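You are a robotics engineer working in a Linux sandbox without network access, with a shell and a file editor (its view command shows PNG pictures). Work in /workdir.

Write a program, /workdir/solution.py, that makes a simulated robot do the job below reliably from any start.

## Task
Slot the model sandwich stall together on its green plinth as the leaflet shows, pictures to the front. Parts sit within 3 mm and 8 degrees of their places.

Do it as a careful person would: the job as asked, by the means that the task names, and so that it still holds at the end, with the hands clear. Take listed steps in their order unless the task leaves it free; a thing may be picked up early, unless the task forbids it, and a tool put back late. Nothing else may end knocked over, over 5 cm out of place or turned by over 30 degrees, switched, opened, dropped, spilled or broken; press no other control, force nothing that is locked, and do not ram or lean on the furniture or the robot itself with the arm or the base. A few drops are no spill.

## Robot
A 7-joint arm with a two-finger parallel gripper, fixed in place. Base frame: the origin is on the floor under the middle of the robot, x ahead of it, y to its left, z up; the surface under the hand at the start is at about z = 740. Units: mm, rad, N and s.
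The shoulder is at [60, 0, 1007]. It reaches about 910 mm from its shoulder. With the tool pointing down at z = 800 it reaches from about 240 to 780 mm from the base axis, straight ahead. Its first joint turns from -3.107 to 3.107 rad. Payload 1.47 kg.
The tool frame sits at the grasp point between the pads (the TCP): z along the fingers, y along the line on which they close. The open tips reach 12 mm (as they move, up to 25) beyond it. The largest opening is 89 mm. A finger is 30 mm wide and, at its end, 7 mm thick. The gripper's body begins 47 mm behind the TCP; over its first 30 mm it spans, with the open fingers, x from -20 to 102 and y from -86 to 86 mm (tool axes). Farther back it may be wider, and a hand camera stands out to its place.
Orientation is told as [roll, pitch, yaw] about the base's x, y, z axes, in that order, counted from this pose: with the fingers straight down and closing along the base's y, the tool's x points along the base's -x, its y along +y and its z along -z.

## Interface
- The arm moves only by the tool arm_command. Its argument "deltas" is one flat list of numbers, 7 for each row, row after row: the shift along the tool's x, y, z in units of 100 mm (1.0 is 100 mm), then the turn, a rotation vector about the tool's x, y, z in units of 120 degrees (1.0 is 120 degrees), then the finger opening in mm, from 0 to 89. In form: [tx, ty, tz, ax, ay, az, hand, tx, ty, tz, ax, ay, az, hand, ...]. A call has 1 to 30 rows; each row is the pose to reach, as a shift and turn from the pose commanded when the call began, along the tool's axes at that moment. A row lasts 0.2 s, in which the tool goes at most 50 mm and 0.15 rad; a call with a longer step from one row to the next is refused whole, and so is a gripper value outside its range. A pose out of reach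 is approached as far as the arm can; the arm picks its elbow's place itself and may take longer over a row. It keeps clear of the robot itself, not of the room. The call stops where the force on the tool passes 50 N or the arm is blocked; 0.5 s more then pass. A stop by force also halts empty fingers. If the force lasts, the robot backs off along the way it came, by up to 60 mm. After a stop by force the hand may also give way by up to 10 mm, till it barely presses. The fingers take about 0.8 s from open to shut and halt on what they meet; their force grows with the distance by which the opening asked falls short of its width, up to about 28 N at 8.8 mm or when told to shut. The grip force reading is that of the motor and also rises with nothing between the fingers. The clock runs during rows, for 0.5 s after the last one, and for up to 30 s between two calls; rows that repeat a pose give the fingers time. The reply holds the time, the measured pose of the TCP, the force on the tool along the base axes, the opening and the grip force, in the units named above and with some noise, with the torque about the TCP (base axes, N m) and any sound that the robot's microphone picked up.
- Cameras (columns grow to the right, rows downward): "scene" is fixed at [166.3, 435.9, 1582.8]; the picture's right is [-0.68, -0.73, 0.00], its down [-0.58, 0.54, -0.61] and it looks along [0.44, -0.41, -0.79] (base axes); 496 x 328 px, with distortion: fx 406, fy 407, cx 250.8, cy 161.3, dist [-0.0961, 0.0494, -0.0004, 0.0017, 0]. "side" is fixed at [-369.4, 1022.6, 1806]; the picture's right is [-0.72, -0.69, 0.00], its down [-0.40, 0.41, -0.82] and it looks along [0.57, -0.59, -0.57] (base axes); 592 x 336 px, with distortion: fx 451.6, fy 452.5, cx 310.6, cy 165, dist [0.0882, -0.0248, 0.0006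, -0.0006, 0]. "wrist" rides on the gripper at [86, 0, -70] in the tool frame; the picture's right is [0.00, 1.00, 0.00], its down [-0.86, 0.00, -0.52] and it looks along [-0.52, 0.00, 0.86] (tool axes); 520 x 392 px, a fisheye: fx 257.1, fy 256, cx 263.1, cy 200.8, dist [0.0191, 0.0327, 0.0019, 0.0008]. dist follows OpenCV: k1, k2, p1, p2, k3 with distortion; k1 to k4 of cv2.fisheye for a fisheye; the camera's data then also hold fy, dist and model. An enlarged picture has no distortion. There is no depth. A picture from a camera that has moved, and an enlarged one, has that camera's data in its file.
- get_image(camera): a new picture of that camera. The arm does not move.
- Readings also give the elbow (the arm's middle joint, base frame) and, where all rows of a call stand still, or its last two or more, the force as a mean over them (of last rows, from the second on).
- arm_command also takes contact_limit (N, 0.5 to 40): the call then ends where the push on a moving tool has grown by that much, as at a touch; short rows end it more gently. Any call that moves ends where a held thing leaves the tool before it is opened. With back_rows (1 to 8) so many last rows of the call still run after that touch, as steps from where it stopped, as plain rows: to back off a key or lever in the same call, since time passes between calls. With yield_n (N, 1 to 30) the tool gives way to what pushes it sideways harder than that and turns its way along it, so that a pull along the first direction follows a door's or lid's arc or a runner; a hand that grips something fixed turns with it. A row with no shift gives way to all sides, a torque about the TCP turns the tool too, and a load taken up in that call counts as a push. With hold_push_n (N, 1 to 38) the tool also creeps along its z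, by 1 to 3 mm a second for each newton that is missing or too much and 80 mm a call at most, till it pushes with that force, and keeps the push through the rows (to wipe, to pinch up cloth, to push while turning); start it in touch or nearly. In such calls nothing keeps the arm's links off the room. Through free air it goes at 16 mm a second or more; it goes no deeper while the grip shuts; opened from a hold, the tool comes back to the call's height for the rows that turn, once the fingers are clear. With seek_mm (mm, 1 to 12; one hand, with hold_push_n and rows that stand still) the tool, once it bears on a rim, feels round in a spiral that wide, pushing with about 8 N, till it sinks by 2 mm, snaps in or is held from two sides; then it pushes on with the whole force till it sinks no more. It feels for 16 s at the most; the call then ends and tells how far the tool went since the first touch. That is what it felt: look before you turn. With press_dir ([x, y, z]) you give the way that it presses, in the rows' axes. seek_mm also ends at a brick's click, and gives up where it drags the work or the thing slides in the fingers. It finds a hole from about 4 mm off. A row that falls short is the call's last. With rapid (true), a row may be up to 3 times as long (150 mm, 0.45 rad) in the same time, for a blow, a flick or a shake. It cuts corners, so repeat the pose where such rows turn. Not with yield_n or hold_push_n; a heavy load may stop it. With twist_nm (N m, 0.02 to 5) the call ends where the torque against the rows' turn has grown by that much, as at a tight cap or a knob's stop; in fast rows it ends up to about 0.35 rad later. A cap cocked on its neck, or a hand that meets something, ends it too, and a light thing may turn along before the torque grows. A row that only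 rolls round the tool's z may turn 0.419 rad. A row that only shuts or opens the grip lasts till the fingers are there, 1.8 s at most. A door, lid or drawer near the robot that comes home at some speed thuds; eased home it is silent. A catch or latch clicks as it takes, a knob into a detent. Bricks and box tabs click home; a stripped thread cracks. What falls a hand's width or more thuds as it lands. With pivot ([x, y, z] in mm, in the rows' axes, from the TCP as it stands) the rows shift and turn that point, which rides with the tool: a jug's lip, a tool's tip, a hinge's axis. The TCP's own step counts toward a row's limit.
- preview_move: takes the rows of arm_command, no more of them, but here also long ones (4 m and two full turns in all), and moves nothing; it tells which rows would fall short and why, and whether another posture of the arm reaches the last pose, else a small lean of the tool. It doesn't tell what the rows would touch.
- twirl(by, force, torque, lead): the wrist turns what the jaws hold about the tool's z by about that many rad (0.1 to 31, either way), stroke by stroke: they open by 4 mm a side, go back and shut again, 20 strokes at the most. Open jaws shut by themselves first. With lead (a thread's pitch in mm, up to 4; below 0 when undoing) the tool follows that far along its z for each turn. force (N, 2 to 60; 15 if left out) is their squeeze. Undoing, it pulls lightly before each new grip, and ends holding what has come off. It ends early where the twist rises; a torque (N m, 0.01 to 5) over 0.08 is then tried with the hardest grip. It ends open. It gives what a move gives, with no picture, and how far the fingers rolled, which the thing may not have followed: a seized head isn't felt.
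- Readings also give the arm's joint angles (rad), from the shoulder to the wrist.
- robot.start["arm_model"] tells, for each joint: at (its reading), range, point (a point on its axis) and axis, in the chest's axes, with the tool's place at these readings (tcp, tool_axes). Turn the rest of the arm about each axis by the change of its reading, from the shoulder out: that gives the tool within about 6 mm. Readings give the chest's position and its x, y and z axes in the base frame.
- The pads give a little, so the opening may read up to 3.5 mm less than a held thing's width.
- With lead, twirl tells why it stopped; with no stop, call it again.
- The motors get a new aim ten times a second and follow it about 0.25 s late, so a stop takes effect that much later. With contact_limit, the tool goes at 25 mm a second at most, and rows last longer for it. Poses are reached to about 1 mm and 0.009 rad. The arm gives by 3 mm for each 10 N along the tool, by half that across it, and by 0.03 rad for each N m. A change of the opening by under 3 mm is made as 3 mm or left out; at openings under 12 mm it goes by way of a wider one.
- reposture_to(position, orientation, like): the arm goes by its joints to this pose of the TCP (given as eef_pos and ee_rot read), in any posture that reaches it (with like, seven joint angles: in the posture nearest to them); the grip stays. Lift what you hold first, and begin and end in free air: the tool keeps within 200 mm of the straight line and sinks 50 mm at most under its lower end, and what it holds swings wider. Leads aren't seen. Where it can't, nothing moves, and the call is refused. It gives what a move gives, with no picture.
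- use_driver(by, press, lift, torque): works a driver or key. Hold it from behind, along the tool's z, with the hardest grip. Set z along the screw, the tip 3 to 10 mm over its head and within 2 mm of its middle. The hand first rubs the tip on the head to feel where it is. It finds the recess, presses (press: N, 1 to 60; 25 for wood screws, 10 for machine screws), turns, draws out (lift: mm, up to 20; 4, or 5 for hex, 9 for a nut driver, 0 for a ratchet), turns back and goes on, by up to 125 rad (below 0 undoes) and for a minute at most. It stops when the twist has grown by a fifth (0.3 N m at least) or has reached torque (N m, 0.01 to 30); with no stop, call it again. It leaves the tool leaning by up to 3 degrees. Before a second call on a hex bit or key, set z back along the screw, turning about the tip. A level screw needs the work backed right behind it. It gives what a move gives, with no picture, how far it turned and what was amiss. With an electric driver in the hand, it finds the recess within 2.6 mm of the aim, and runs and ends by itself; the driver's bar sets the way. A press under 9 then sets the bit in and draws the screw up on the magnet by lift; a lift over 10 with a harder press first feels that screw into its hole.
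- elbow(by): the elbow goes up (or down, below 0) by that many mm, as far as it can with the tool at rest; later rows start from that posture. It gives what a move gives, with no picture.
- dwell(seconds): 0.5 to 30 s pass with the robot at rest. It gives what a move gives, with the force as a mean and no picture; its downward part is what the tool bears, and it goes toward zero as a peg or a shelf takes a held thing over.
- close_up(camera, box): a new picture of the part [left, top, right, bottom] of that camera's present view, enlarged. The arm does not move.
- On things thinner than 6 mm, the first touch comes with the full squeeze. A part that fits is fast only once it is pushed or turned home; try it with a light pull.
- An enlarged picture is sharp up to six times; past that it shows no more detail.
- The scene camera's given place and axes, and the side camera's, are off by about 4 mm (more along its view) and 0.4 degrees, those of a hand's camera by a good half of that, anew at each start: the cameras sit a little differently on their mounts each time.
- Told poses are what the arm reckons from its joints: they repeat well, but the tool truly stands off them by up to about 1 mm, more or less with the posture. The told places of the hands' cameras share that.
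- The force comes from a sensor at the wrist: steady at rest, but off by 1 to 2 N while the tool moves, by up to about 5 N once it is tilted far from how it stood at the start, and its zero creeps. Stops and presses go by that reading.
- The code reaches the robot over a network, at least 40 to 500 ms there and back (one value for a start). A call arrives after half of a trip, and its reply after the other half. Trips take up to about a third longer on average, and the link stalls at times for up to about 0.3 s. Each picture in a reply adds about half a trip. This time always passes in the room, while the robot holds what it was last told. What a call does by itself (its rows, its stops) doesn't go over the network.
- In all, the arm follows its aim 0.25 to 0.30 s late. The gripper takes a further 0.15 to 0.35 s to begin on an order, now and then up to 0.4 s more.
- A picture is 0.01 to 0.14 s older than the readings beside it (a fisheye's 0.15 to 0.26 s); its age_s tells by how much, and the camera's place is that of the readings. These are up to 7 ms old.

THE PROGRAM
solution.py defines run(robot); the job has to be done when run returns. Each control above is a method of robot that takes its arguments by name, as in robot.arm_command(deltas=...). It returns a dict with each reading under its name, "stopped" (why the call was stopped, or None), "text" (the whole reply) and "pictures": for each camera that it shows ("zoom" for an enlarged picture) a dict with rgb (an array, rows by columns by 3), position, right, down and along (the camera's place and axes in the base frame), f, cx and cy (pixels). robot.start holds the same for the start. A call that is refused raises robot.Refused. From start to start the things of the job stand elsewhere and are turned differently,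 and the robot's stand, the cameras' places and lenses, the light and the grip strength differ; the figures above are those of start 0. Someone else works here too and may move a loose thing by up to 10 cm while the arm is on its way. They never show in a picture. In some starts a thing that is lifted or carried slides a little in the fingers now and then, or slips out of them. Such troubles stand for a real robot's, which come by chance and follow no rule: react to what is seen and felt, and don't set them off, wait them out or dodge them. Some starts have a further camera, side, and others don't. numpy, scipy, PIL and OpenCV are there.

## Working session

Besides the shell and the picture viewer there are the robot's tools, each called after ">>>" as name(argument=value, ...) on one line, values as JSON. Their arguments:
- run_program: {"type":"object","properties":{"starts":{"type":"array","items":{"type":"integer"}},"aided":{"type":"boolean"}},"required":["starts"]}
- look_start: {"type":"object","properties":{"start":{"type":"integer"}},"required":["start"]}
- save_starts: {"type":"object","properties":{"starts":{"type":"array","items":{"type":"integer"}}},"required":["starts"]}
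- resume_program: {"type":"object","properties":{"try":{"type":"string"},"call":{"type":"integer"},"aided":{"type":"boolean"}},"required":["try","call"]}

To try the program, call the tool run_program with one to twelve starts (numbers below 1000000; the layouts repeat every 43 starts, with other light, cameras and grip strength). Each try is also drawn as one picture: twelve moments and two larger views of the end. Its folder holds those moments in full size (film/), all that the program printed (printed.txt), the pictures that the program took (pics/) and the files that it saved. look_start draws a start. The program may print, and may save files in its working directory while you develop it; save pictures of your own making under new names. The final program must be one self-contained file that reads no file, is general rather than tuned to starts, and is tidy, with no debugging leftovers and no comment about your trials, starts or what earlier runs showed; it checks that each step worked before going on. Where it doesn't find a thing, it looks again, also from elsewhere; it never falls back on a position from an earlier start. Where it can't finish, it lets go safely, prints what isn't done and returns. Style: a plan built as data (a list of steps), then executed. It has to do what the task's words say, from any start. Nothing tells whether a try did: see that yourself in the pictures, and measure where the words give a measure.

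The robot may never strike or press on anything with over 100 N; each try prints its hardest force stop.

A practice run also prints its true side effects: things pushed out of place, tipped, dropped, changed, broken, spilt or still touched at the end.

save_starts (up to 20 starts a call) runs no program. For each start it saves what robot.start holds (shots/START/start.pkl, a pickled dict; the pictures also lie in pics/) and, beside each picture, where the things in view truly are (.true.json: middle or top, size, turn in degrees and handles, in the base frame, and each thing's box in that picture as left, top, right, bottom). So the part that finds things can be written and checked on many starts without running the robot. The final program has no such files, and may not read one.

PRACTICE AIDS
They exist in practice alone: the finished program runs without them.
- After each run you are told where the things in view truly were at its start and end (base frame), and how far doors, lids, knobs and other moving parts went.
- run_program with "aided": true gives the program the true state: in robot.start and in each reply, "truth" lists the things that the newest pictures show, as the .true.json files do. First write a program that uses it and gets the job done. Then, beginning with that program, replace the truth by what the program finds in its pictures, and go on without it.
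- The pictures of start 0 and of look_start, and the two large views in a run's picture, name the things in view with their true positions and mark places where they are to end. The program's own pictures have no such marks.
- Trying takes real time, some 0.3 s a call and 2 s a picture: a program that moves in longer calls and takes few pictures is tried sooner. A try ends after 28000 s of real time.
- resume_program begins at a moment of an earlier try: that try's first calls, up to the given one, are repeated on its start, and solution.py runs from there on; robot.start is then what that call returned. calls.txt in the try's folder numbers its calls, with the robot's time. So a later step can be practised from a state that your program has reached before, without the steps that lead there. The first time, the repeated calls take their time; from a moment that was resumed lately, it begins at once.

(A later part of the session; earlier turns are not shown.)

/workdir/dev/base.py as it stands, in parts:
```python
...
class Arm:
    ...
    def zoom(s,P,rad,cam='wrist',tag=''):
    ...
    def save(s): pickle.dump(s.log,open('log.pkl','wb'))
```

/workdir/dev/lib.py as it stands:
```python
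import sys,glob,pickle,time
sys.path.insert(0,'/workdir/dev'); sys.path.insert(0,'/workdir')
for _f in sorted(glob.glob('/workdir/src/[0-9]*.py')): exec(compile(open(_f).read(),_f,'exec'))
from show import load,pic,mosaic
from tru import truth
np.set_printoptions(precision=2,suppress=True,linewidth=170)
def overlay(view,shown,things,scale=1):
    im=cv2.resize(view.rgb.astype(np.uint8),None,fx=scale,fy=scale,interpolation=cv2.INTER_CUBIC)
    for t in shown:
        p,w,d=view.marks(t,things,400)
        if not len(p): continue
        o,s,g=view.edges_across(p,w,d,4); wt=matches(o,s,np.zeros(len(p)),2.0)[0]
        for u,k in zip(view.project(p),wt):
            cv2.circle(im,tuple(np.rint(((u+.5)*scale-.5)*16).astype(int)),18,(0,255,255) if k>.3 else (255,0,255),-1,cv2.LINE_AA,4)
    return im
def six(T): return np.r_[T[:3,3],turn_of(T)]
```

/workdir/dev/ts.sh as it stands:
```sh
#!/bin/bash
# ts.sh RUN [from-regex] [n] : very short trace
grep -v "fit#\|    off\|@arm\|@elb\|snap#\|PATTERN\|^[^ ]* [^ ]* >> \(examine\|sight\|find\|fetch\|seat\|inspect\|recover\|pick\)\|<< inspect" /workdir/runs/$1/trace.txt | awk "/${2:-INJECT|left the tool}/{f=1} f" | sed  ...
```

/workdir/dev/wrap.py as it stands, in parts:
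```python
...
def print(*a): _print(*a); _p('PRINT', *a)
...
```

```bash
cd /workdir && free -m; cat /sys/fs/cgroup/memory.events /sys/fs/cgroup/memory.max /sys/fs/cgroup/memory.peak 2>/dev/null; dmesg 2>/dev/null | tail -5; ls -la runs/044_start138 runs/044_start151 | head -30; nproc
```

```text
               total        used        free      shared  buff/cache   available
Mem:            3984         361        3540          13         316        3622
Swap:              0           0           0
runs/044_start138:
total 1672
drwxr-xr-x   4 agent agent    4096 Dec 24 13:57 .
drwxr-xr-x 119 agent agent    4096 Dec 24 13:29 ..
-rw-r--r--   1 agent agent    8166 Jan  1  1970 calls.txt
drwxr-xr-x   2 agent agent    4096 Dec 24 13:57 film
-rw-r--r--   1 agent agent 1456156 Jan  1  1970 film.png
drwxr-xr-x   2 agent agent   12288 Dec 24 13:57 pics
-rw-r--r--   1 agent agent     162 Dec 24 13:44 printed.txt
-rw-r--r--   1 agent agent  115186 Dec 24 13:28 solution.py
-rw-r--r--   1 agent agent   94026 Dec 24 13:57 trace.txt

runs/044_start151:
total 128264
drwxr-xr-x   4 agent agent      4096 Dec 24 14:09 .
drwxr-xr-x 119 agent agent      4096 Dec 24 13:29 ..
-rw-r--r--   1 agent agent      9205 Jan  1  1970 calls.txt
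drwxr-xr-x   2 agent agent      4096 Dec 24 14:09 film
-rw-r--r--   1 agent agent   1542399 Jan  1  1970 film.png
-rw-r--r--   1 agent agent 129462384 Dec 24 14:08 log.pkl
drwxr-xr-x   2 agent agent     12288 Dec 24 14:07 pics
-rw-r--r--   1 agent agent       367 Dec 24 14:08 printed.txt
-rw-r--r--   1 agent agent    115186 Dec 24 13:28 solution.py
-rw-r--r--   1 agent agent    161795 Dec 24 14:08 trace.txt
2
```

```bash
cd /workdir && for r in 141 158; do echo == $r; W=150 dev/ts.sh 044_start$r "INJECT" 400 | grep -v "let go\|>> check" | awk '/does not go in/{c++} c<2' | tail -22; done; echo == 151;  W=150 dev/ts.sh 044_start151 "INJECT" 26
```

```text
== 141
[240 608] TRUTH chalkboard true[570. -28. 771.] y-91.0 t0 err[-5.2 -1.8 -0.7]; pale tree* true[640. -85. 808.] y-90.0 t0 err[ 0.5 0.4 -1.4]
[247 619] TRUTH chalkboard true[570. -28. 771.] y-91.0 t0 err[-5.1 -1.8 -0.7]; pale tree* true[650. -85. 792.] y-90.0 t0 err[-0.2 0.1 -0.2]
[248 619] TRUTH chalkboard true[570. -28. 771.] y-91.0 t0 err[-5.1 -1.8 -0.7]; pale tree* true[650. -85. 792.] y-90.0 t0 err[ 0.1 0.1 -0.3]
[270 650] TRUTH chalkboard true[570. -28. 771.] y-91.0 t0 err[-5.1 -1.8 -0.7]; pale tree* true[651. -86. 792.] y-90.0 t1 err[-0.1 0.9 -0.2]
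[271 650] TRUTH chalkboard true[570. -28. 771.] y-91.0 t0 err[-5.1 -1.8 -0.7]; pale tree* true[651. -86. 792.] y-90.0 t1 err[-0.2 0.6 0.2]
[297 685] TRUTH chalkboard true[570. -28. 771.] y-91.0 t0 err[-5.1 -1.8 -0.7]; pale tree* true[650. -85. 792.] y-90.0 t1 err[ 0.6 -0. 0.6]
[298 685] TRUTH chalkboard true[570. -28. 771.] y-91.0 t0 err[-5.1 -1.8 -0.7]; pale tree* true[650. -85. 792.] y-90.0 t1 err[ 0.3 -0.1 0. ]
[319 716] PRINT Trouble: the pale tree does not go in.
[324 728] TRUTH chalkboard true[570. -28. 771.] y-91.0 t0 err[-5.1 -1.8 -0.7]; pale tree* true[624. 49. 894.] y179.0 t1 err[ 0.1 0. -0.2]
[325 728] TRUTH chalkboard true[570. -28. 771.] y-91.0 t0 err[-5.1 -1.8 -0.7]; pale tree* true[624. 49. 894.] y179.0 t1 err[ 0.4 -0.2 0.2]
[325 728] << seat (False, ('dark tree',), (66, 28, 0), ([0., 0., 0.])) cpu 1.7
[327 732] TRUTH chalkboard true[570. -28. 771.] y-91.0 t0 err[-5.1 -1.8 -0.7]; pale tree* true[623. 50. 895.] y179.0 t1 err[ 0.8 0.4 -0.3]
[328 732] TRUTH chalkboard true[570. -28. 771.] y-91.0 t0 err[-5.1 -1.8 -0.7]; pale tree* true[624. 50. 895.] y179.0 t1 err[-0.2 0.6 -0.4]
[328 732] << seat (False, ('dark tree',), (66, 28, 0), ([0., 0., 0.])) cpu 1.1
[331 742] TRUTH chalkboard true[570. -28. 771.] y-91.0 t0 err[-5.1 -1.8 -0.7]; pale tree* true[556. 314. 807.] y-90.0 t1 err[-0. 0.8 -0.9]
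[332 742] TRUTH chalkboard true[570. -28. 771.] y-91.0 t0 err[-5.1 -1.8 -0.7]; pale tree* true[556. 314. 807.] y-90.0 t1 err[ 0.3 0.8 -1.1]
[335 748] TRUTH chalkboard true[570. -28. 771.] y-91.0 t0 err[-5.1 -1.8 -0.7]; pale tree* true[564. 316. 792.] y-90.0 t0 err[ 0.6 -0.5 -0.7]
[336 748] TRUTH chalkboard true[570. -28. 771.] y-91.0 t0 err[-5.1 -1.8 -0.7]; pale tree* true[564. 316. 792.] y-90.0 t0 err[ 0.5 -0.6 -0.5]
[361 783] TRUTH chalkboard true[570. -28. 771.] y-91.0 t0 err[-5.2 -1.9 -0.7]; pale tree* true[564. 315. 792.] y-90.0 t0 err[ 0.1 -0.5 -1. ]
[362 783] TRUTH chalkboard true[570. -28. 771.] y-91.0 t0 err[-5.2 -1.9 -0.7]; pale tree* true[564. 315. 792.] y-90.0 t0 err[-0.1 -0.3 -1.1]
[386 816] TRUTH chalkboard true[570. -28. 771.] y-91.0 t0 err[-5.2 -1.9 -0.7]; pale tree* true[565. 316. 792.] y-90.0 t0 err[ 0.2 -0.9 -1. ]
[387 816] TRUTH chalkboard true[570. -28. 771.] y-91.0 t0 err[-5.2 -1.9 -0.7]; pale tree* true[565. 316. 792.] y-90.0 t0 err[ 0.3 -0.6 -0.9]
== 158
[193 544] TRUTH sign* true[608. 255. 895.] y-90.0 t1 err[ 0. -0.1 -0.6]
[201 564] << seat (True, ('roof',), (-40, 17.5, 87.5), ([0., 0., 0.])) cpu 2.0
[213 598] << fetch (([-0., 0., 61., 0., -0., 0.]), 3, F) cpu 2.2
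[215 603] INJECT DROP travel dark tree [619.28 147.9 827.89]
[216 605] PRINT Trouble: the arm stopped on its way (dropped for practice).
[222 615] TRUTH dark tree* true[621. 138. 813.] y-90.0 t6 err[-0. 10.7 18.2]
[223 615] TRUTH dark tree* true[621. 138. 813.] y-90.0 t6 err[-0.2 10.7 18.2]
[228 626] TRUTH dark tree* true[628. 140. 813.] y-90.0 t10 err[0.2 8.9 7.8]
[229 626] TRUTH dark tree* true[628. 140. 813.] y-90.0 t10 err[0.6 8.7 7.7]
[257 672] TRUTH dark tree* true[628. 148. 812.] y-90.0 t6 err[0.8 0.6 9.6]
[258 672] TRUTH dark tree* true[628. 148. 812.] y-90.0 t6 err[0.5 0.4 9.6]
[290 723] TRUTH dark tree* true[626. 148. 813.] y-90.0 t7 err[ 0.8 0.4 10.3]
[291 723] TRUTH dark tree* true[626. 148. 813.] y-90.0 t7 err[ 0.6 0.8 10.1]
[318 767] PRINT Trouble: the dark tree does not go in.
[322 773] TRUTH dark tree* true[619. 149. 822.] y-89.0 t8 err[ 0.1 -0.3 5.5]
[323 773] TRUTH dark tree* true[619. 150. 822.] y-89.0 t8 err[ 0.7 -1.9 5.6]
[328 783] TRUTH dark tree* true[629. 151. 812.] y-89.0 t8 err[ 0.4 -2.7 4. ]
[329 783] TRUTH dark tree* true[629. 151. 812.] y-89.0 t8 err[ 0.4 -2.1 4. ]
[358 828] TRUTH dark tree* true[627. 148. 812.] y-89.0 t11 err[ 0.8 0.1 -1.3]
[359 828] TRUTH dark tree* true[628. 148. 812.] y-89.0 t11 err[-0.2 0.1 -1.4]
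[386 871] TRUTH dark tree* true[627. 149. 812.] y-89.0 t11 err[ 0.8 -0.7 -1.6]
[387 871] TRUTH dark tree* true[627. 149. 812.] y-89.0 t11 err[ 0.6 -0.7 -1.6]
== 151
[138 344] INJECT DROP travel dotted panel [588.14 154.12 810.79]
[139 346] PRINT Trouble: the arm stopped on its way (dropped for practice).
[145 358] << examine (([597.84, 154.21, 771.69]), (0.95), ([560.82, 154.57, 773.27])) cpu 8.8
[146 358] << find (([560.82, 154.57, 773.27]), 91, []) cpu 9.1
[158 397] << fetch (([-49., 30., 16., 47., -96., -96.]), 32, T) cpu 3.5
[161 413] TRUTH dotted panel* true[640. -97. 822.] y89.0 t79 err[-0.8 -0.4 -0.4]
[162 413] TRUTH dotted panel* true[640. -97. 822.] y89.0 t79 err[-1. -0.7 -0.6]
[164 419] let go: off [ 2.33 -0.03 0.11 0.07 0.07 0.28]
[166 424] << seat (True, ('board',), (200, 5, 0), ([ 0., 78., 0.])) cpu 3.7
[173 450] << examine (([648.98, -96.77, 755.67]), (0.57), ([649.72, -86.13, 802.9 ])) cpu 14.0
[182 492] << examine (([ 636.98, -332.77, 741.17]), (0.31), ([ 630.55, -330.66, 743.94])) cpu 16.7
[189 527] << examine (([ 672.98, -336.77, 741.17]), (0.3), ([ 689.96, -355.2 , 772.62])) cpu 15.1
[197 571] << examine (([ 636.98, -116.77, 757.17]), (0.53), ([649.62, -86.36, 802.52])) cpu 15.3
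[204 603] << examine (([ 628.98, -332.77, 741.17]), (0.33), ([ 694.93, -374.14, 786.72])) cpu 16.8
[211 637] << examine (([ 668.98, -344.77, 741.17]), (0.3), ([ 688.28, -356.38, 768.93])) cpu 13.9
[220 682] << examine (([ 632. , -334. , 741.17]), (0.32), ([ 633.49, -328.74, 746.15])) cpu 14.2
[227 716] << examine (([ 648. , -402. , 741.17]), (0.26), ([ 704.84, -365.43, 764.08])) cpu 16.5
[235 759] << examine (([ 608. , -370. , 741.17]), (0.35), ([ 663.04, -364.3 , 800.24])) cpu 17.7
[243 805] << examine (([ 624. , -116. , 757.17]), (0.48), ([649.75, -86.52, 792.1 ])) cpu 15.7
[251 837] << examine (([ 616. , -152. , 757.17]), (0.45), ([649.76, -86.32, 791.69])) cpu 10.1
[258 865] << examine (([612. , 88. , 773.19]), (0.44), ([621.34, 147.83, 817.87])) cpu 10.4
[268 901] << examine (([ 650. , -346. , 741.17]), (0.33), ([ 688.21, -356.68, 771.08])) cpu 9.1
[276 941] << examine (([ 654. , -418. , 741.17]), (0.42), ([ 602.8 , -395.85, 782.2 ])) cpu 9.7
[283 972] << examine (([ 214. , -154. , 741.17]), (0.49), ([ 206.01, -159.12, 795.69])) cpu 10.3
[293 1008] << examine (([ 652. , -336. , 741.17]), (0.33), ([ 684.64, -356.3 , 784.29])) cpu 12.3
[302 1053] << examine (([ 636. , -380. , 741.17]), (0.33), ([ 685.98, -356.62, 771.03])) cpu 11.5
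```

```bash
cd /workdir && df -h /workdir /tmp | cat; du -sh runs; awk '/^\[166 /,/^\[174 /' runs/044_start151/trace.txt | grep -v credence | cut -c1-150 | head -50; grep "credence" runs/044_start151/trace.txt | awk '/^\[17[0-3] /' | head -30
```

```text
Filesystem      Size  Used Avail Use% Mounted on
/dev/vda        252G   12G   70G  14% /
/dev/vda        252G   12G   70G  14% /
8.8G	runs
[166 424] @arm 8 cont=6 [ 599.4 -111.8  873.7] [ 15.8 -36.4  -9.9] F [-0.4 -0.8 -3.1] g 44.5 0.1 j3 -0.377  
[166 424] << seat (True, ('board',), (200, 5, 0), array([ 0., 78.,  0.])) cpu 3.7
[166 424] >> find dotted panel
[166 424] >> examine dotted panel
[167 430] @arm 28 [646.3 -27.9 895.4] [-17.8   7.9 159.5] F [-0.1 -0.5 -1.4] g 44.5 0.0 j3 -0.232  
[168 436] @arm 23 [649.6 -86.5 918.1] [  0.1 -11.9 -90.2] F [-0.1 -0.1 -0.4] g 44.5 0.1 j3 -0.157  
[170 442] @arm 16 [659.7 -96.3 917.4] [   0.   -12.  -179.9] F [-0.5  0.4  0.3] g 44.5 0.0 j3 -0.33  
[171 442]   fit#150 v[50, 51] q=0.43 dotted panel:[ 1.13 -0.76  2.77 -0.37  1.24  0.2 ]
[171 442]   fit#151 v[50, 51] q=0.00 dotted panel:[ 1.14 -2.83  1.01 -0.36 11.78 -0.72]
[171 442]   fit#152 v[50, 51] q=0.24 dotted panel:[-0.52 -0.57 -1.    0.48 -0.52  0.78]
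[171 442]   fit#153 v[50, 51] q=0.00 dotted panel:[ 2.18 -4.31 -4.33 -2.53 -3.1  -1.16]
[171 442]   fit#154 v[50, 51] q=0.13 dotted panel:[-1.77  0.21  2.9   0.58  2.79  1.42]
[171 442]   fit#155 v[50, 51] q=0.19 dotted panel:[ 0.28 -1.49 -0.4  -0.13 -0.27 -1.29]
[171 442]   fit#156 v[50, 51] q=0.18 dotted panel:[-1.03  0.03  0.87 -2.17 -2.18  1.12]
[171 442]   fit#157 v[50, 51] q=0.19 dotted panel:[ 0.76  0.32  0.03 -1.76  2.9  -0.69]
[171 442]   fit#158 v[50, 51] q=0.21 dotted panel:[-3.3   3.35  0.34  1.46  2.58  4.61]
[172 450] @arm 16 [ 649.1 -106.6  917.4] [  0.2 -11.9  90. ] F [ 0.  -0.2 -0.4] g 44.5 0.1 j3 -0.567  
[173 450]   fit#159 v[50, 51, 52] q=0.50 dotted panel:[ 1.48 -0.7   2.2   0.76  1.74 -0.43]
[173 450]   fit#160 v[50, 51, 52] q=0.53 dotted panel:[ 0.65  0.16  0.73  0.81 -0.81 -0.45]
[173 450]   fit#161 v[50, 51, 52] q=0.63 dotted panel:[-0.12  0.24  0.54  1.53  0.16 -0.07]
[173 450]   fit#162 v[50, 51, 52] q=0.92 dotted panel:[-3.7  -0.55 -0.5  -0.35 -1.9   0.4 ]
[173 450]   fit#163 v[50, 51, 52] q=0.66 dotted panel:[-2.55  0.23  0.86 -0.56  0.43  0.04]
[173 450]   fit#164 v[50, 51, 52] q=0.91 dotted panel:[ 3.47 -0.05 -1.09 -0.49  1.29  0.24]
[173 450]   fit#165 v[50, 51, 52] q=0.74 dotted panel:[ 3.2  -0.27 -1.91 -1.18 -0.96  0.93]
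[173 450]   fit#166 v[50, 51, 52] q=0.66 dotted panel:[ 2.69  0.41 -0.56 -0.23 -3.67 -0.35]
[173 450]   fit#167 v[50, 51, 52] q=0.62 dotted panel:[ 0.74 -0.14 -2.04  0.74  3.65 -0.28]
[173 450]   fit#168 v[50, 51, 52] q=0.50 dotted panel:[ 3.49  0.21  0.16  1.62 -1.26  0.99]
[173 450]   fit#169 v[50, 51, 52] q=0.75 dotted panel:[-0.78  0.36  4.13 -0.93  7.3  -0.22]
[173 450]   fit#170 v[50, 51, 52] q=0.54 dotted panel:[ 1.9   0.02 -1.02 -0.83 -4.04 -0.97]
[173 450]   fit#171 v[50, 51, 52] q=0.62 dotted panel:[-0.03 -0.01 -0.    0.02  0.01 -0.03]
[173 450]   fit#172 v[50, 51, 52] q=0.53 dotted panel:[ 1.14  0.02 -0.92  0.08 -4.68  0.03]
[173 450]   fit#173 v[50, 51, 52] q=0.63 dotted panel:[-0.03 -0.02 -3.98 -0.08  0.03  0.04]
[173 450]   fit#174 v[50, 51, 52] q=0.62 dotted panel:[ 0.07  0.02 -0.   -0.02 -0.   -0.03]
[173 450] << examine (array([648.98, -96.77, 755.67]), np.float64(0.57), array([649.72, -86.13, 802.9 ])) cpu 14.0
[174 465] @arm 24 [648.2 -96.4 990.7] [  -1.1    1.3 -109.5] F [-0.2 -0.2 -0.8] g 44.5 0.0 j3 -0.185  
[171 442]     fit# credence 0.34 [649.76 -93.82 794.92] 79
[171 442]     fit# credence 0.00 [ 669.36 -119.27  754.34] 90
[171 442]     fit# credence 0.14 [ 633.58 -116.49  756.6 ] 90
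[171 442]     fit# credence 0.00 [ 634.85 -119.05  752.86] 87
[171 442]     fit# credence 0.12 [ 656.25 -118.3   757.38] 91
[171 442]     fit# credence 0.00 [624.71 -87.57 755.68] 90
[171 442]     fit# credence 0.14 [626.17 -79.33 757.2 ] 88
[171 442]     fit# credence 0.17 [631.42 -89.45 757.49] 88
[171 442]     fit# credence 0.18 [609.66 -77.56 760.52] 91
[173 450]     fit# credence 0.40 [649.69 -94.31 794.47] 80
[173 450]     fit# credence 0.42 [649.6  -92.99 794.42] 78
[173 450]     fit# credence 0.58 [649.71 -86.13 802.82] 90
[173 450]     fit# credence 0.44 [649.62 -86.1  791.62] 90
[173 450]     fit# credence 0.22 [649.44 -87.5  791.04] 83
[173 450]     fit# credence 0.41 [649.51 -86.1  791.55] 90
[173 450]     fit# credence 0.30 [649.78 -82.14 791.57] 90
[173 450]     fit# credence 0.23 [649.42 -88.42 791.55] 82
[173 450]     fit# credence 0.55 [649.81 -82.15 802.89] 90
[173 450]     fit# credence 0.39 [649.74 -86.15 801.91] 97
[173 450]     fit# credence 0.32 [649.85 -82.08 791.61] 90
[173 450]     fit# credence 0.14 [649.78 -82.19 789.81] 75
[173 450]     fit# credence 0.57 [649.72 -86.13 802.85] 90
[173 450]     fit# credence 0.44 [649.74 -85.21 801.68] 85
[173 450]     fit# credence 0.56 [649.8  -82.15 802.79] 90
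[173 450]     fit# credence 0.57 [649.72 -86.13 802.9 ] 90
```

```bash
cd /workdir && for r in 167 171; do echo == $r; W=170 dev/ts.sh 044_start$r "INJECT.*counter" 24; done; ls runs/044_start167/film runs/044_start167/pics | tail -22; W=170 dev/ts.sh 044_start141 "INJECT" 400 | grep -n "err\[-[3-9]" | head -2; W=170 dev/ts.sh 044_start141 "INJECT" 40
```

```text
== 167
[252 678] INJECT DROP travel counter [523.38 204.98 882.39]
[253 680] PRINT Trouble: the arm stopped on its way (dropped for practice).
[257 686] TRUTH right wall true[572. 156. 807.] y0.0 t4 err[-0.5 3.6 -0.7]
[259 691] TRUTH right wall true[572. 156. 807.] y0.0 t4 err[-0.5 3.6 -0.7]
[261 703] TRUTH right wall true[572. 156. 807.] y0.0 t4 err[-0.5 3.6 -0.7]
[261 703] << examine (([547.59, 205.87, 771.09]), (0.51), ([556.65, 206.38, 847.99])) cpu 18.5
[264 720] TRUTH right wall true[572. 156. 807.] y0.0 t4 err[-0.5 3.6 -0.7]
[266 736] TRUTH right wall true[572. 156. 807.] y0.0 t4 err[-0.5 3.6 -0.7]
[268 741] TRUTH right wall true[572. 156. 807.] y0.0 t4 err[-0.5 3.6 -0.7]
[270 750] TRUTH right wall true[572. 156. 807.] y0.0 t4 err[-0.5 3.6 -0.7]
[270 750] << examine (([543.78, 204.78, 783.09]), (0.95), ([573.61, 187.68, 806.94])) cpu 12.8
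[270 750] << find (([573.61, 187.68, 806.94]), 51, []) cpu 46.0
[272 763] TRUTH right wall true[572. 156. 807.] y0.0 t4 err[-0.5 3.6 -0.7]
[274 768] TRUTH right wall true[572. 156. 807.] y0.0 t4 err[-0.5 3.6 -0.7]
[274 768] >> straighten right wall
[274 768] << straighten False cpu 0.2
[274 768] << fetch False cpu 3.0
[274 768] >> nudge counter
[274 768] PRINT Trouble: there is no way to hold the counter.
[278 786] PRINT Not fitted: counter, roof, sign, dark tree, pale tree, table, parasol, chalkboard.
[278 786] PRINT calls 278 time 785.9 pics 87 cpu 239
== 171
[269 728] INJECT DROP travel counter [574.29 55.68 880.4 ]
[270 731] PRINT Trouble: the arm stopped on its way (dropped for practice).
[278 750] << examine (([598.38, 55.02, 770.55]), (0.42), ([628.68, 48.83, 819.74])) cpu 10.8
[287 784] << examine (([594.33, 43.78, 782.55]), 0.48, ([598.33, 58.78, 800.3 ])) cpu 8.4
[292 801] << examine (([622.33, 11.78, 782.55]), (0.87), ([657.31, 46.93, 785.82])) cpu 4.2
[292 801] << find (([657.31, 46.93, 785.82]), 85, [(([ 630., -445.]), 71), (([ 638., -522.]), 43)]) cpu 31.1
[294 808] TRUTH counter true[626. 27. 812.] y-91.0 t64 err[ 31.3 19.9 -26.2]
[296 813] TRUTH counter true[626. 27. 812.] y-91.0 t64 err[ 31.3 19.9 -26.2]
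[296 813] >> straighten right wall
[300 824] << straighten True cpu 0.2
[302 827] TRUTH counter true[626. 25. 812.] y-90.0 t64 err[ 31.3 21.9 -26.2]
[304 832] TRUTH counter true[626. 25. 812.] y-90.0 t64 err[ 31.3 21.9 -26.2]
[304 832] >> straighten right wall
[308 843] << straighten True cpu 0.2
[310 846] TRUTH counter true[626. 22. 813.] y-90.0 t68 err[ 31.3 24.9 -27.2]
[312 852] TRUTH counter true[626. 22. 813.] y-90.0 t68 err[ 31.3 24.9 -27.2]
[312 852] >> straighten right wall
[316 862] << straighten True cpu 0.2
[316 862] << fetch False cpu 1.4
[316 862] >> nudge counter
[316 862] PRINT Trouble: there is no way to hold the counter.
[320 890] PRINT Not fitted: counter, roof, sign, dark tree, pale tree, table, parasol, chalkboard.
[320 890] PRINT calls 320 time 890.4 pics 96 cpu 339
285_zoom.json
285_zoom.png
287_zoom.json
287_zoom.png
298_zoom.json
298_zoom.png
301_zoom.json
301_zoom.png
303_zoom.json
303_zoom.png
306_zoom.json
306_zoom.png
309_zoom.json
309_zoom.png
311_zoom.json
311_zoom.png
313_zoom.json
313_zoom.png
315_zoom.json
315_zoom.png
317_zoom.json
317_zoom.png
29:[229 591] TRUTH back wall true[653. 155. 804.] y-91.0 t0 err[-8.1 0. -0.5]; left wall true[631. 202. 807.] y179.0 t0 err[-8.5 -0.6 -0.4]; right wall true[629. 109. 807.] 
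30:[230 591] TRUTH chalkboard true[570. -28. 771.] y-91.0 t0 err[-5.2 -1.8 -0.7]; pale tree* true[613. 48. 896.] y-180.0 t2 err[ 1. 0.3 -1.8]
[129 320] INJECT DROP lift roof [729.03 166.99 797.36]
[130 322] PRINT Trouble: the arm stopped on its way (dropped for practice).
[137 340] << examine (([729.5 , 167.09, 755.28]), 0.88, ([728.41, 167.36, 773.41])) cpu 6.8
[138 340] << find (([728.41, 167.36, 773.41]), 0, [(([ 650., -330.]), 68), (([ 688., -237.]), 36), (([ 642., -372.]), 83), (([ 687., -325.]), 42)]) cpu 6.9
[148 373] << fetch (([-0., 0., 31., 0., -0., 0.]), 13, F) cpu 1.5
[150 378] TRUTH roof* true[572. 156. 870.] y-90.0 t0 err[-0.5 -0.2 -1.1]
[151 378] TRUTH roof* true[572. 156. 870.] y-90.0 t0 err[-0.5 -0.3 -1.2]
[153 387] let go: off [-0.43 0.02 -0.07 0.18 -0.09 0.25]
[155 392] << seat (True, ('left wall', 'right wall'), (-40, 17.5, 74), ([0., 0., 0.])) cpu 2.4
[155 392] >> check roof
[168 423] << fetch (([-0., 0., 37., 0., -0., 0.]), 3, F) cpu 1.9
[170 428] TRUTH sign* true[608. 155. 895.] y-90.0 t0 err[ 0.1 0. -0.6]
[171 428] TRUTH sign* true[608. 155. 895.] y-90.0 t0 err[ 0.2 0.3 -0.7]
[177 440] let go: off [-0.17 0.14 0.58 -0.01 -0.26 0.01]
[179 445] << seat (True, ('roof',), (-40, 17.5, 87.5), ([0., 0., 0.])) cpu 1.9
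[179 445] >> check sign
[187 461] << fetch (([-0., 0., 61., 0., -0., 0.]), 3, F) cpu 1.9
[189 465] TRUTH dark tree* true[619. 49. 828.] y-90.0 t1 err[ 0.3 0.2 -0.4]
[190 465] TRUTH dark tree* true[619. 49. 828.] y-90.0 t1 err[ 0.3 0.1 -0.6]
[193 473] let go: off [-0.23 0.49 0.2 0.33 0.07 0.01]
[195 477] << seat (True, ('plinth',), (66, 28, 0), ([0., 0., 0.])) cpu 1.4
[195 477] >> check dark tree
[204 502] << fetch (([ 21., -0., 67., 0., -0., 180.]), 3, F) cpu 4.1
[205 505] INJECT DROP lift pale tree [650.11 275.62 803.38]
[206 507] PRINT Trouble: the arm stopped on its way (dropped for practice).
[215 535] << examine (([649.81, 275.32, 755.28]), (0.83), ([652.73, 301.23, 776.44])) cpu 14.5
[216 535] << find (([652.73, 301.23, 776.44]), 66, [(([ 650., -330.]), 68), (([ 688., -237.]), 36), (([ 642., -372.]), 83), (([ 687., -325.]), 42)]) cpu 14.8
[227 582] << fetch (([28., 0., 65., 0., 25., 0.]), 3, F) cpu 5.0
[229 591] TRUTH back wall true[653. 155. 804.] y-91.0 t0 err[-8.1 0. -0.5]; left wall true[631. 202. 807.] y179.0 t0 err[-8.5 -0.6 -0.4]; right wall true[629. 109. 807.] 
[230 591] TRUTH chalkboard true[570. -28. 771.] y-91.0 t0 err[-5.2 -1.8 -0.7]; pale tree* true[613. 48. 896.] y-180.0 t2 err[ 1. 0.3 -1.8]
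[230 591] << seat (False, ('dark tree',), (66, 28, 0), ([0., 0., 0.])) cpu 2.9
[232 594] TRUTH chalkboard true[570. -28. 771.] y-91.0 t0 err[-5.2 -1.8 -0.7]; pale tree* true[623. 50. 896.] y179.0 t1 err[ 0.5 -0.1 -2.1]
[233 594] TRUTH chalkboard true[570. -28. 771.] y-91.0 t0 err[-5.2 -1.8 -0.7]; pale tree* true[623. 50. 896.] y179.0 t1 err[ 0.7 -0.3 -2.4]
[233 594] << seat (False, ('dark tree',), (66, 28, 0), ([0., 0., 0.])) cpu 1.1
[235 598] TRUTH chalkboard true[570. -28. 771.] y-91.0 t0 err[-5.2 -1.8 -0.7]; pale tree* true[624. 50. 896.] y179.0 t0 err[ 0. -0.3 -1.5]
[236 598] TRUTH chalkboard true[570. -28. 771.] y-91.0 t0 err[-5.2 -1.8 -0.7]; pale tree* true[624. 50. 896.] y179.0 t0 err[-0. 0.1 -1.3]
[236 598] << seat (False, ('dark tree',), (66, 28, 0), ([0., 0., 0.])) cpu 1.1
[239 608] TRUTH chalkboard true[570. -28. 771.] y-91.0 t0 err[-5.2 -1.8 -0.7]; pale tree* true[640. -85. 808.] y-90.0 t0 err[ 0.4 0.6 -1.4]
[240 608] TRUTH chalkboard true[570. -28. 771.] y-91.0 t0 err[-5.2 -1.8 -0.7]; pale tree* true[640. -85. 808.] y-90.0 t0 err[ 0.5 0.4 -1.4]
[247 619] TRUTH chalkboard true[570. -28. 771.] y-91.0 t0 err[-5.1 -1.8 -0.7]; pale tree* true[650. -85. 792.] y-90.0 t0 err[-0.2 0.1 -0.2]
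```

```bash
cd /workdir && awk '/^\[216 /,/^\[231 /' runs/044_start141/trace.txt | grep -v "credence" | cut -c1-190 | head -40; python3 - <<'E'
from PIL import Image
import glob
fs = sorted(glob.glob('runs/044_start167/pics/*zoom.png'))[-6:-3] + sorted(glob.glob('runs/044_start171/pics/*zoom.png'))[-2:] + sorted(glob.glob('runs/044_start141/pics/2[12]*zoom.png'))[-4:-3]
print(fs)
W = Image.new('RGB', (1500, 1000))
for i, f in enumerate(fs):
    im = Image.open(f); im.thumbnail((500, 500)); W.paste(im, (i % 3 * 500, i // 3 * 500))
W.save('m.png')
E
```

```text
[216 535] << find (array([652.73, 301.23, 776.44]), 66, [(array([ 650., -330.]), 68), (array([ 688., -237.]), 36), (array([ 642., -372.]), 83), (array([ 687., -325.]), 42)]) cpu 14.8
[216 535] snap#22 inspect
[216 535] >> inspect
[217 551] @arm 26 [609.8 130.7 999.6] [   0.   -10.3 -120. ] F [ 0.4  0.5 -0.1] g 0.0 16.7 j3 0.14  
[219 556] @arm 21 [608.4  99.  998.5] [ -0.1 -10.1 120. ] F [0.4 0.7 0. ] g 0.0 16.9 j3 -0.113  
[220 556]   fit#228 v[72, 73] q=1.00 plinth:[-0.06 -0.39  0.    0.    0.   -0.07]
[220 556]   fit#229 v[72, 73] q=0.92 back wall:[-0.3   0.03  0.   -0.03  0.03 -0.08]
[220 556]   fit#230 v[72, 73] q=0.69 back wall:[ 0.21 -0.46  0.01  0.83  0.07 -0.78]
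[220 556]   fit#231 v[72, 73] q=0.49 back wall:[-0.31  0.84  0.   -0.24 -0.03  0.01]
[220 556]   fit#232 v[72, 73] q=0.83 left wall:[-0.64 -0.04  0.04  0.13 -0.18 -0.03]
[220 556]   fit#233 v[72, 73] q=0.63 left wall:[ 0.19 -0.39  0.15  0.49  0.09 -0.13]
[220 556]   fit#234 v[72, 73] q=0.45 left wall:[ 0.52 -0.04 -0.09  0.04  0.15  0.05]
[220 556]   fit#235 v[72, 73] q=0.80 right wall:[-0.35 -0.04  0.06  0.1  -0.12 -0.03]
[220 556]   fit#236 v[72, 73] q=0.66 right wall:[-0.46 -0.58  0.14  0.65 -0.08 -0.11]
[220 556]   fit#237 v[72, 73] q=0.46 right wall:[ 0.42  0.81  0.06 -0.48 -0.07 -0.07]
[220 556]   fit#238 v[72, 73] q=0.00 dotted panel:[ 0.  0. -0.  0.  0.  0.]
[220 556]   fit#239 v[72, 73] q=0.00 dotted panel:[ 0.  0. -0.  0.  0.  0.]
[220 556]   fit#240 v[72, 73] q=0.00 dotted panel:[ 0. -0. -0.  0.  0.  0.]
[220 556]   fit#241 v[72, 73] q=0.00 counter:[ 0. -0. -0.  0.  0.  0.]
[220 556]   fit#242 v[72, 73] q=0.92 roof:[ 0.33  0.17  0.12 -0.09 -0.07 -0.18]
[220 556]   fit#243 v[72, 73] q=0.69 roof:[-1.06  0.38  0.01 -0.24  0.03  0.03]
[220 556]   fit#244 v[72, 73] q=0.92 roof:[-0.41  0.41  0.11 -0.18 -0.08  0.08]
[220 556]   fit#245 v[72, 73] q=0.63 roof:[-0.38  0.39  0.02 -0.24 -0.03  0.05]
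[220 556]   fit#246 v[72, 73] q=0.84 sign:[ 0.55 -0.13 -0.02 -0.1   0.06 -0.06]
[220 556]   fit#247 v[72, 73] q=0.83 sign:[ 0.45 -1.02  0.06  2.   -0.01 -0.1 ]
[220 556]   fit#248 v[72, 73] q=0.83 sign:[ 0.41  0.59 -0.09 -2.36  0.04 -0.16]
[220 556]   fit#249 v[72, 73] q=0.75 sign:[ 1.64 -0.01 -0.13 -0.56  0.16 -0.31]
[220 556]   fit#250 v[72, 73] q=0.84 sign:[-0.21  0.22 -0.02 -0.03 -0.01 -0.01]
[220 556]   fit#251 v[72, 73] q=0.62 sign:[-0.32  0.26  0.02  0.   -0.02 -0.01]
[220 556]   fit#252 v[72, 73] q=0.82 dark tree:[ 0.13  0.07  0.05  0.09  0.   -0.12]
[220 556]   fit#253 v[72, 73] q=0.57 dark tree:[ 0.12 -0.96 -0.   -0.64  0.05 -0.29]
[220 556]   fit#254 v[72, 73] q=0.44 dark tree:[ 0.09 -0.13  0.   -0.9   0.05 -0.01]
[220 556] << inspect back wall [-0.1  0.   0.2] 0.3; left wall [0.1 1.1 0.4] 0.2; right wall [0.1 0.4 0.4] 0.3; dotted panel [-0.   0.   0.2] 0.1; counter [0.3 0.  0.5] 0.6; roof [-0.4  0.4 
[220 556] snap#23 fetch
[220 556] >> fetch pale tree
[220 556] >> pick pale tree
[221 572] @arm 30 [652.9 317.7 854.9] [  8.2 -40.4 -83.8] F [-1.1  0.3  0.5] g 17.9 0.1 j3 0.044  
[222 573] @arm 2 [652.5 315.3 851.4] [  8.1 -40.4 -83.8] F [-0.9  0.5 -0.6] g 17.9 0.1 j3 0.047  
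[223 573]   fit#255 v[74] q=0.86 pale tree:[ 0.19  0.63 -0.04  0.19 -0.05  0.09]
[224 576] @arm 5 cont=5 [652.  315.3 818.5] [  8.1 -40.5 -83.3] F [-0.8  0.8 -0.2] g 17.9 0.0 j3 0.049  
['runs/044_start167/pics/306_zoom.png', 'runs/044_start167/pics/309_zoom.png', 'runs/044_start167/pics/311_zoom.png', 'runs/044_start171/pics/357_zoom.png', 'runs/044_start171/pics/359_zoom.png', 'runs/044_start141/pics/216_zoom.png']
```

View /workdir/m.png

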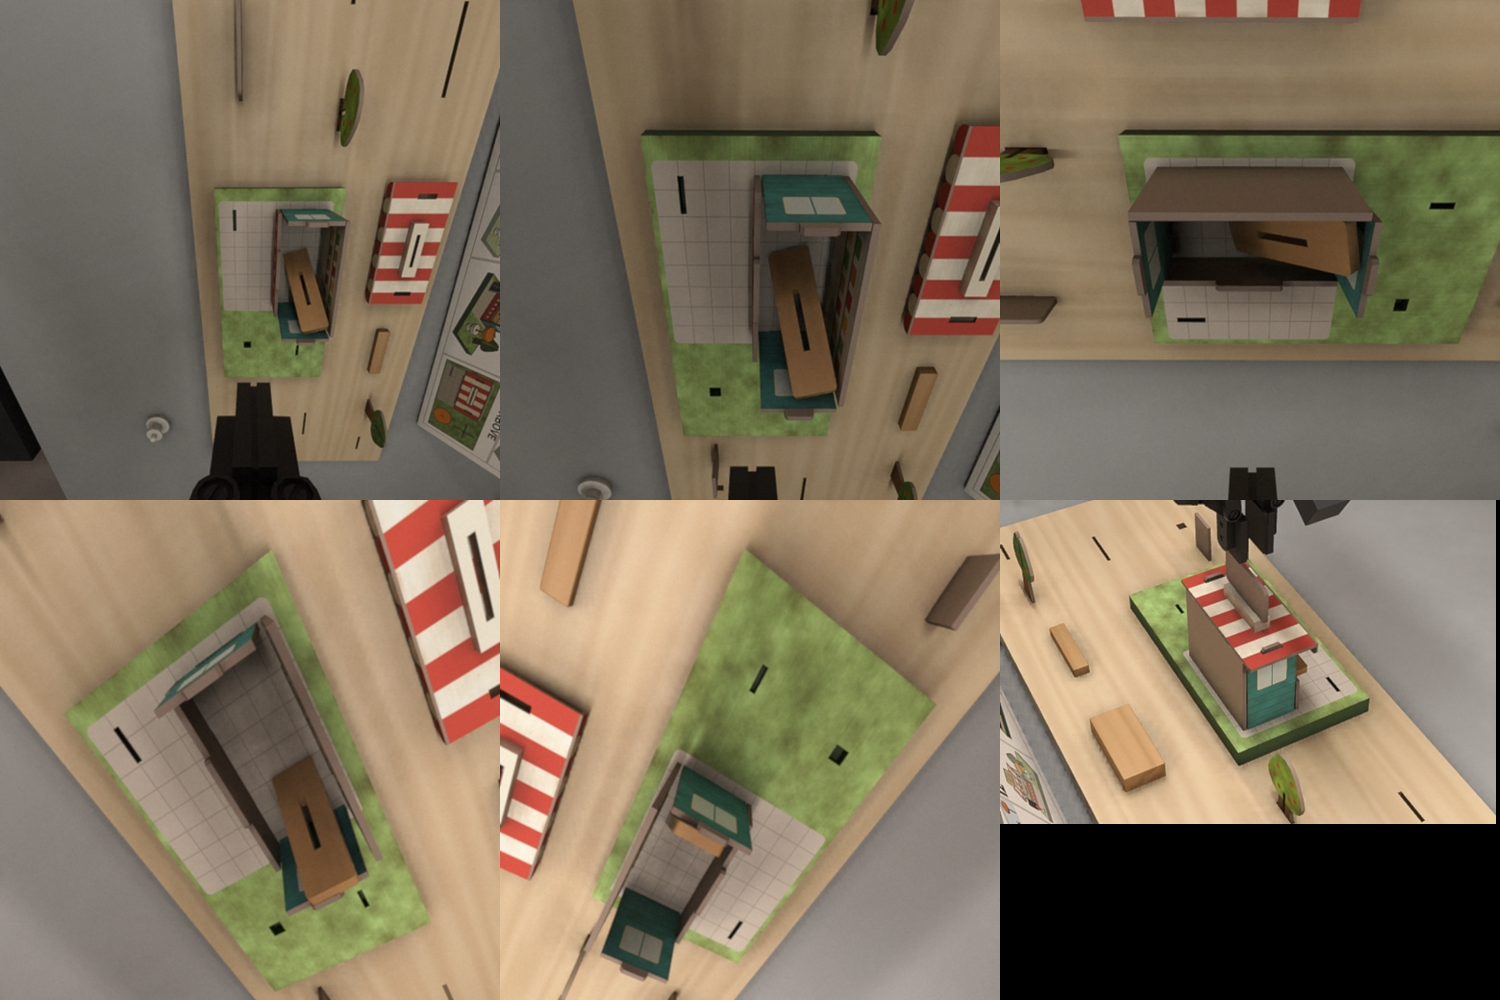

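```bash
cd /workdir && awk '/^\[221 /,/^\[231 /' runs/044_start141/trace.txt | grep -v "credence" | cut -c1-250 | head -20; cat dev/top.py | head -30; cat dev/ex.py
```

```text
[221 572] @arm 30 [652.9 317.7 854.9] [  8.2 -40.4 -83.8] F [-1.1  0.3  0.5] g 17.9 0.1 j3 0.044  
[222 573] @arm 2 [652.5 315.3 851.4] [  8.1 -40.4 -83.8] F [-0.9  0.5 -0.6] g 17.9 0.1 j3 0.047  
[223 573]   fit#255 v[74] q=0.86 pale tree:[ 0.19  0.63 -0.04  0.19 -0.05  0.09]
[224 576] @arm 5 cont=5 [652.  315.3 818.5] [  8.1 -40.5 -83.3] F [-0.8  0.8 -0.2] g 17.9 0.0 j3 0.049  
[225 577] @arm 3 cont=5 [652.7 316.1 812.7] [  8.1 -40.4 -83.3] F [-0.6  0.8 -0.5] g 17.9 0.2 j3 0.047  
[226 580] @arm 4 [649.4 316.1 812.7] [  7.3 -40.4 -83.1] F [-6.4  0.1  1.2] g 7.3 20.7 j3 0.051  
[227 582] @arm 8 cont=12 [652.5 316.3 836. ] [  8.  -40.7 -83.4] F [-0.9  0.7 -0.6] g 3.1 17.9 j3 0.042  
[227 582] << fetch (array([28.,  0., 65.,  0., 25.,  0.]), 3, np.False_) cpu 5.0
[227 582] snap#24 deliver
[227 582] >> seat pale tree
[228 591] @arm 29 [586.8  48.3 924.1] [  0.   25.1 180. ] F [-0.3  0.9 -0.2] g 3.1 17.8 j3 -0.056  
[228 591] >> sight pale tree
[229 591]    TRUTH back wall true[653. 155. 804.] y-91.0 t0 err[-8.1  0.  -0.5]; left wall true[631. 202. 807.] y179.0 t0 err[-8.5 -0.6 -0.4]; right wall true[629. 109. 807.] y-1.0 t0 err[-7.3 -0.7 -0.3]; dotted panel true[606. 156. 786.] y-91.0 t0 e
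[229 591]   fit#256 v[75] q=0.52 plinth:[-1.44  1.42  0.    0.    0.   -0.92]
[229 591]   fit#257 v[75] q=1.00 plinth:[-1.35  7.62  0.    0.    0.   -1.04]
[230 591]    TRUTH chalkboard true[570. -28. 771.] y-91.0 t0 err[-5.2 -1.8 -0.7]; pale tree* true[613.  48. 896.] y-180.0 t2 err[ 1.   0.3 -1.8]
[230 591]   fit#258 v[76] q=0.99 scene:[ 0.4   0.23 -0.   -0.    0.   -0.  ]
[230 591]   fit#259 v[75] q=0.63 dark tree:[ 0.09  0.82  0.   -0.74  0.    0.41]
[230 591]   fit#260 v[75] q=0.84 dark tree:[ 0.15  0.33  0.   -0.58  0.01  0.17]
[230 591]   fit#261 v[75] q=0.34 dark tree:[-0.09  0.93 -0.01 -0.75 -0.01  0.09]
import sys; sys.path.insert(0,'/workdir/dev')
from sim2 import *
def case(name,seed,i):
    rng=np.random.default_rng([seed,i,len(name)]); n=int(rng.integers(43)); st=STEPS[name]; r,j=setup(n,PLAN.index(st),rng); part=j.things[name]; part.put(land(j,part,rng)); return j,st,part
def draw(j,extra=()):
    im=np.full((700,1000,3),255,np.uint8); B=inv(j.board.pose)
    for t in j.present()+list(extra):
        for s in t.shape.solids:
            p=apply(B@t.pose,s); u=np.c_[500+2.5*p[:,0],300-2.5*p[:,1]].astype(np.int32); h=min(1,p[:,2].max()/130)
            cv2.polylines(im,[cv2.convexHull(u)],True,(int(255*(1-h)),0,int(255*h)) if t.parent else (0,160,0),1)
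    return im
if __name__=='__main__':
    ims=[]
    for name,i in (('table',4),('table',2),('roof',6),('pale tree',4)):
        j,st,part=case(name,1,i); w=Ways(j,st); print(name,w.shifts()); print([(s.round(),) for s,p in w.pushes()]); ims.append(cv2.resize(draw(j),None,fx=0.7,fy=0.7,interpolation=cv2.INTER_AREA))
    cv2.imwrite('/workdir/m.png',np.vstack([np.hstack(ims[:2]),np.hstack(ims[2:])]))
# offline replay of examine():  job, views = replay(RUN, snap#, [view idx], name)
from rv import *
def load_job(L, k):
    s = L['snaps'][k]
    class R: start = L['start']
    job = Job(R); arm = job.arm; T = job.things | {'hand': job.hand, 'surroundings': job.backdrop, 'backdrop': job.backdrop}
    for n, (loc, par) in s['things'].items(): T[n].local = None if loc is False else loc; T[n].parent = T.get(par)
    job.lost = {T[n] for n in s['lost']}; job.held = T.get(s['held']); job.grip = s['grip'] and Grip(**{k: v for k, v in s['grip'].items() if k != 'by_edges'})
    job.haunts = {T[n]: h for n, h in s['haunts'].items()}; job.clutter = [Thing('clutter', Shape(c), np.eye(4)) for c in s['clutter']]
    arm.hand.local = s['hand']; arm.joints = s['joints']; arm.gap = s['gap']; arm.opening = s['opening']; job.wrist.local = s['wrist']; arm.hand.shape = hand_shape(round(arm.gap))
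    for i, known in s.get('earlier', []):
        v = View(L['views'][i]['lens'], job.wrist, job.hand); v.known = {T[n]: p for n, p in known.items()}; v.hand_shape = hand_shape(round(L['views'][i]['gap'])); job.earlier.append(v)
    return job
def view_of(job, L, i, thing=None, point=None):
    d = L['views'][i]; job.hand.local = d['hand']; job.hand.shape = hand_shape(round(d['gap'])); v = View(d['lens'], job.wrist, job.hand)
    if thing: v.alike = likeness(v, thing, point, job.others(thing), [o for o in job.earlier if thing in o.known])
    return v
def grey(a): return np.ascontiguousarray(np.repeat((np.clip(a, 0, 1) * 255).astype(np.uint8)[::-1, ::-1, None], 3, 2))
```

```bash
cd /workdir && cat dev/exh.py | head -50; cat dev/rv.py | head -30; awk '/^\[287 /,/^\[293 /' runs/044_start171/trace.txt | cut -c1-150 | head -40
```

```text
# replay examine on the collected cases: python3 exh.py k n [filter]
from ex import *
import os
def case(f):
    C=pickle.load(open(f,'rb')); job=load_job(C,0); t=job.things[C['name']]; P=C['poses']
    job.held=None; t.put(t.pose); job.lost={t}
    for n in ('board','plinth'): job.things[n].local=P[n]
    for n,p in P.items():
        if n in SHAPES and n not in ('board','plinth',t.name): job.things[n].put(p,job.things[n].parent)
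    if C['snaps'][0]['what']=='deliver' and t.name in STEPS: job.haunts.setdefault(t,[t.pose]).append(job.goal_of(STEPS[t.name],STEPS[t.name].turns[0]))
    idx=list(C['idx']); job.go_and_see=lambda *a,**k: bool(idx); job.look_for=lambda th,p,*a: view_of(job,C,idx.pop(0),th,p)
    return C,job,t
def per_view(job,t,views): 
    out=[]
    for v in views:
        p,w,d=v.marks(t,job.others(t)+[t],200)
        if len(p)<8: out.append((len(p),0)); continue
        o,s,_=v.edges_across(p,w,d,4); wt=matches(o,s,np.zeros(len(p)),1.8)[0]; out.append((len(p),round(float(np.mean(wt>.3)+np.mean(np.minimum(wt,1)))/2,2)))
    return out
if __name__=='__main__':
    F=[f for f in sorted(glob.glob('/workdir/cases/*.pkl')) if len(sys.argv)<4 or any(a in f for a in sys.argv[3:])][int(sys.argv[1])::int(sys.argv[2])]
    for f in F:
        C,job,t=case(f)
        if not C['truth'] or not C['drop'] and not os.environ.get('ALL'): continue
        t0=time.time(); q,where,views=job.examine(t,C['point']); e=norm(t.centre-C['truth'][0]); d=norm((C['point']-C['truth'][0])[:2])
        print(os.path.basename(f)[:-4].ljust(16),t.name.ljust(12),f"d={d:3.0f} q={q:.2f} err={e:5.1f} tilt {angle_between(t.pose[:3,2],UP):3.0f}/{C['truth'][1]:3.0f}",' '.join(f'{a}:{b}' for a,b in per_view(job,t,views)),'OK' if e<4 else 'miss' if d<60 else '',f'{time.time()-t0:.0f}s',flush=True)
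# python3 dev/rv.py RUN cols size fit#...   overlays of logged fits
from lib import *
import os
def getlog(run):
    d=[x for x in sorted(glob.glob('/workdir/runs/*')) if os.path.basename(x).startswith(run)][0]; return pickle.load(open(d+'/log.pkl','rb'))
def rebuild(L,k,when='post',vi=-1):
    f=L['fits'][k]; v=L['views'][f['views'][vi]]; P=f[when][vi]
    hand=Thing('hand',hand_shape(round(v['gap']*2)/2),v['hand']); cam=Thing(v['camera'],None,P[v['camera']])
    T={n:Thing(n,SHAPES[n],p.copy()) for n,p in P.items() if n in SHAPES}; T['hand']=hand
    return View(v['lens'],cam,hand),T,f
if __name__=='__main__':
    L=getlog(sys.argv[1]); ims=[]
    for a in sys.argv[4:]:
        if a[0]=='v': ims.append((a,np.ascontiguousarray(L['views'][int(a[1:])]['lens']['rgb'][::-1,::-1] if L['views'][int(a[1:])]['camera']=='wrist' else L['views'][int(a[1:])]['lens']['rgb']))); continue
        k,_,vi=a.lstrip('p').partition('.'); v,T,f=rebuild(L,int(k),'pre' if a[0]=='p' else 'post',int(vi or -1))
        im=overlay(v,[T[n] for n in f['shown']],list(T.values()))
        ims.append((f"{a} {f['shown'][0]} {f['q']:.2f}",np.ascontiguousarray(im[::-1,::-1] if v.camera.name=='wrist' else im)))
    mosaic(ims,int(sys.argv[2]),int(sys.argv[3]))
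[287 784]   fit#327 v[85, 86, 87] q=0.45 counter:[ 0.5   0.14 -4.6   1.56 -1.37  0.23]
[287 784]     fit# credence 0.42 [598.52  54.52 800.95] 2
[287 784]   fit#328 v[85, 86, 87] q=0.53 counter:[-3.65 -0.17 -0.51 -0.12 -0.27  0.05]
[287 784]     fit# credence 0.49 [598.33  58.64 800.29] 2
[287 784]   fit#329 v[85, 86, 87] q=0.33 counter:[-0.52  0.05  1.35 -0.93  1.1  -2.08]
[287 784]     fit# credence 0.27 [628.16  45.8  818.88] 108
[287 784]   fit#330 v[85, 86, 87] q=0.34 counter:[ 2.16  2.13  3.43 -0.38  1.35 -0.93]
[287 784]     fit# credence 0.30 [631.17  37.32 810.48] 110
[287 784]   fit#331 v[85, 86, 87] q=0.41 counter:[ 1.2  -1.42  0.6  -5.67 -3.15 -1.29]
[287 784]     fit# credence 0.38 [628.85  34.61 817.17] 108
[287 784]   fit#332 v[85, 86, 87] q=0.40 counter:[-1.66  2.36 -0.6  -3.19 -1.06  1.24]
[287 784]     fit# credence 0.36 [628.72  39.04 816.7 ] 105
[287 784]   fit#333 v[85, 86, 87] q=0.58 counter:[ 2.2   1.38  3.22 -5.08 -4.33  4.4 ]
[287 784]     fit# credence 0.48 [626.13  31.69 813.61] 112
[287 784]   fit#334 v[85, 86, 87] q=0.43 counter:[ 1.92 -2.08 -3.15 -2.74  4.66  1.91]
[287 784]     fit# credence 0.42 [626.98  47.47 817.55] 105
[287 784]   fit#335 v[85, 86, 87] q=0.46 counter:[ 0.2  -2.26 -0.38  1.42 -3.04  2.96]
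[287 784]     fit# credence 0.39 [624.52  36.8  812.45] 107
[287 784]   fit#336 v[85, 86, 87] q=0.35 counter:[ 3.46  2.26 -0.55  3.86  9.56 -3.3 ]
[287 784]     fit# credence 0.26 [627.18  40.06 811.61] 121
[287 784]   fit#337 v[85, 86, 87] q=0.27 counter:[ 2.05 -1.29  2.41  0.16  0.04 -0.77]
[287 784]     fit# credence 0.24 [629.58  49.04 814.  ] 110
[287 784]   fit#338 v[85, 86, 87] q=0.27 counter:[-1.3   1.15 -2.99  1.05 -0.3   0.39]
[287 784]     fit# credence 0.23 [625.65  39.3  817.25] 105
[287 784]   fit#339 v[85, 86, 87] q=0.53 counter:[-0.14 -0.    0.01  0.23  0.32 -0.15]
[287 784]     fit# credence 0.48 [598.33  58.78 800.3 ] 2
[287 784]   fit#340 v[85, 86, 87] q=0.57 counter:[-0.8   1.81  3.59 -1.44 -0.93  0.55]
[287 784]     fit# credence 0.24 [596.61  59.3  796.63] 179
[287 784]   fit#341 v[85, 86, 87] q=0.53 counter:[ 0.81 -0.44  0.88  0.47 -2.42 -1.32]
[287 784]     fit# credence 0.20 [597.9   59.41 799.37] 176
[287 784]   fit#342 v[85, 86, 87] q=0.54 counter:[ 1.28 -0.05  0.18 -0.02 -0.18 -0.09]
[287 784]     fit# credence 0.26 [598.36  59.92 800.43] 2
[287 784] << examine (array([594.33,  43.78, 782.55]), 0.48, array([598.33,  58.78, 800.3 ])) cpu 8.4
[287 784] >> examine counter
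[288 795] @arm 24 [617.2  21.5 971.8] [   2.4   -9.1 -109.6] F [0.8 1.3 0. ] g 0.0 22.7 j3 0.099  
[289 796] @arm 5 [622.8  19.2 975.3] [  0.2 -12.2 -90. ] F [0.  0.8 0.5] g 0.0 23.2 j3 0.131  
[291 801] @arm 16 [629.4  11.4 974.5] [  0.1 -11.9 179.9] F [0.7 0.8 0.3] g 0.0 22.8 j3 -0.059  
[292 801]   fit#343 v[88, 89] q=0.58 counter:[-0.98 -6.59  6.66 -2.29  0.63 -0.3 ]
[292 801]     fit# credence 0.52 [591.78  55.97 812.21] 2
[292 801]   fit#344 v[88, 89] q=0.88 counter:[-1.02 -5.28  3.02  7.89 -0.1   0.11]
```

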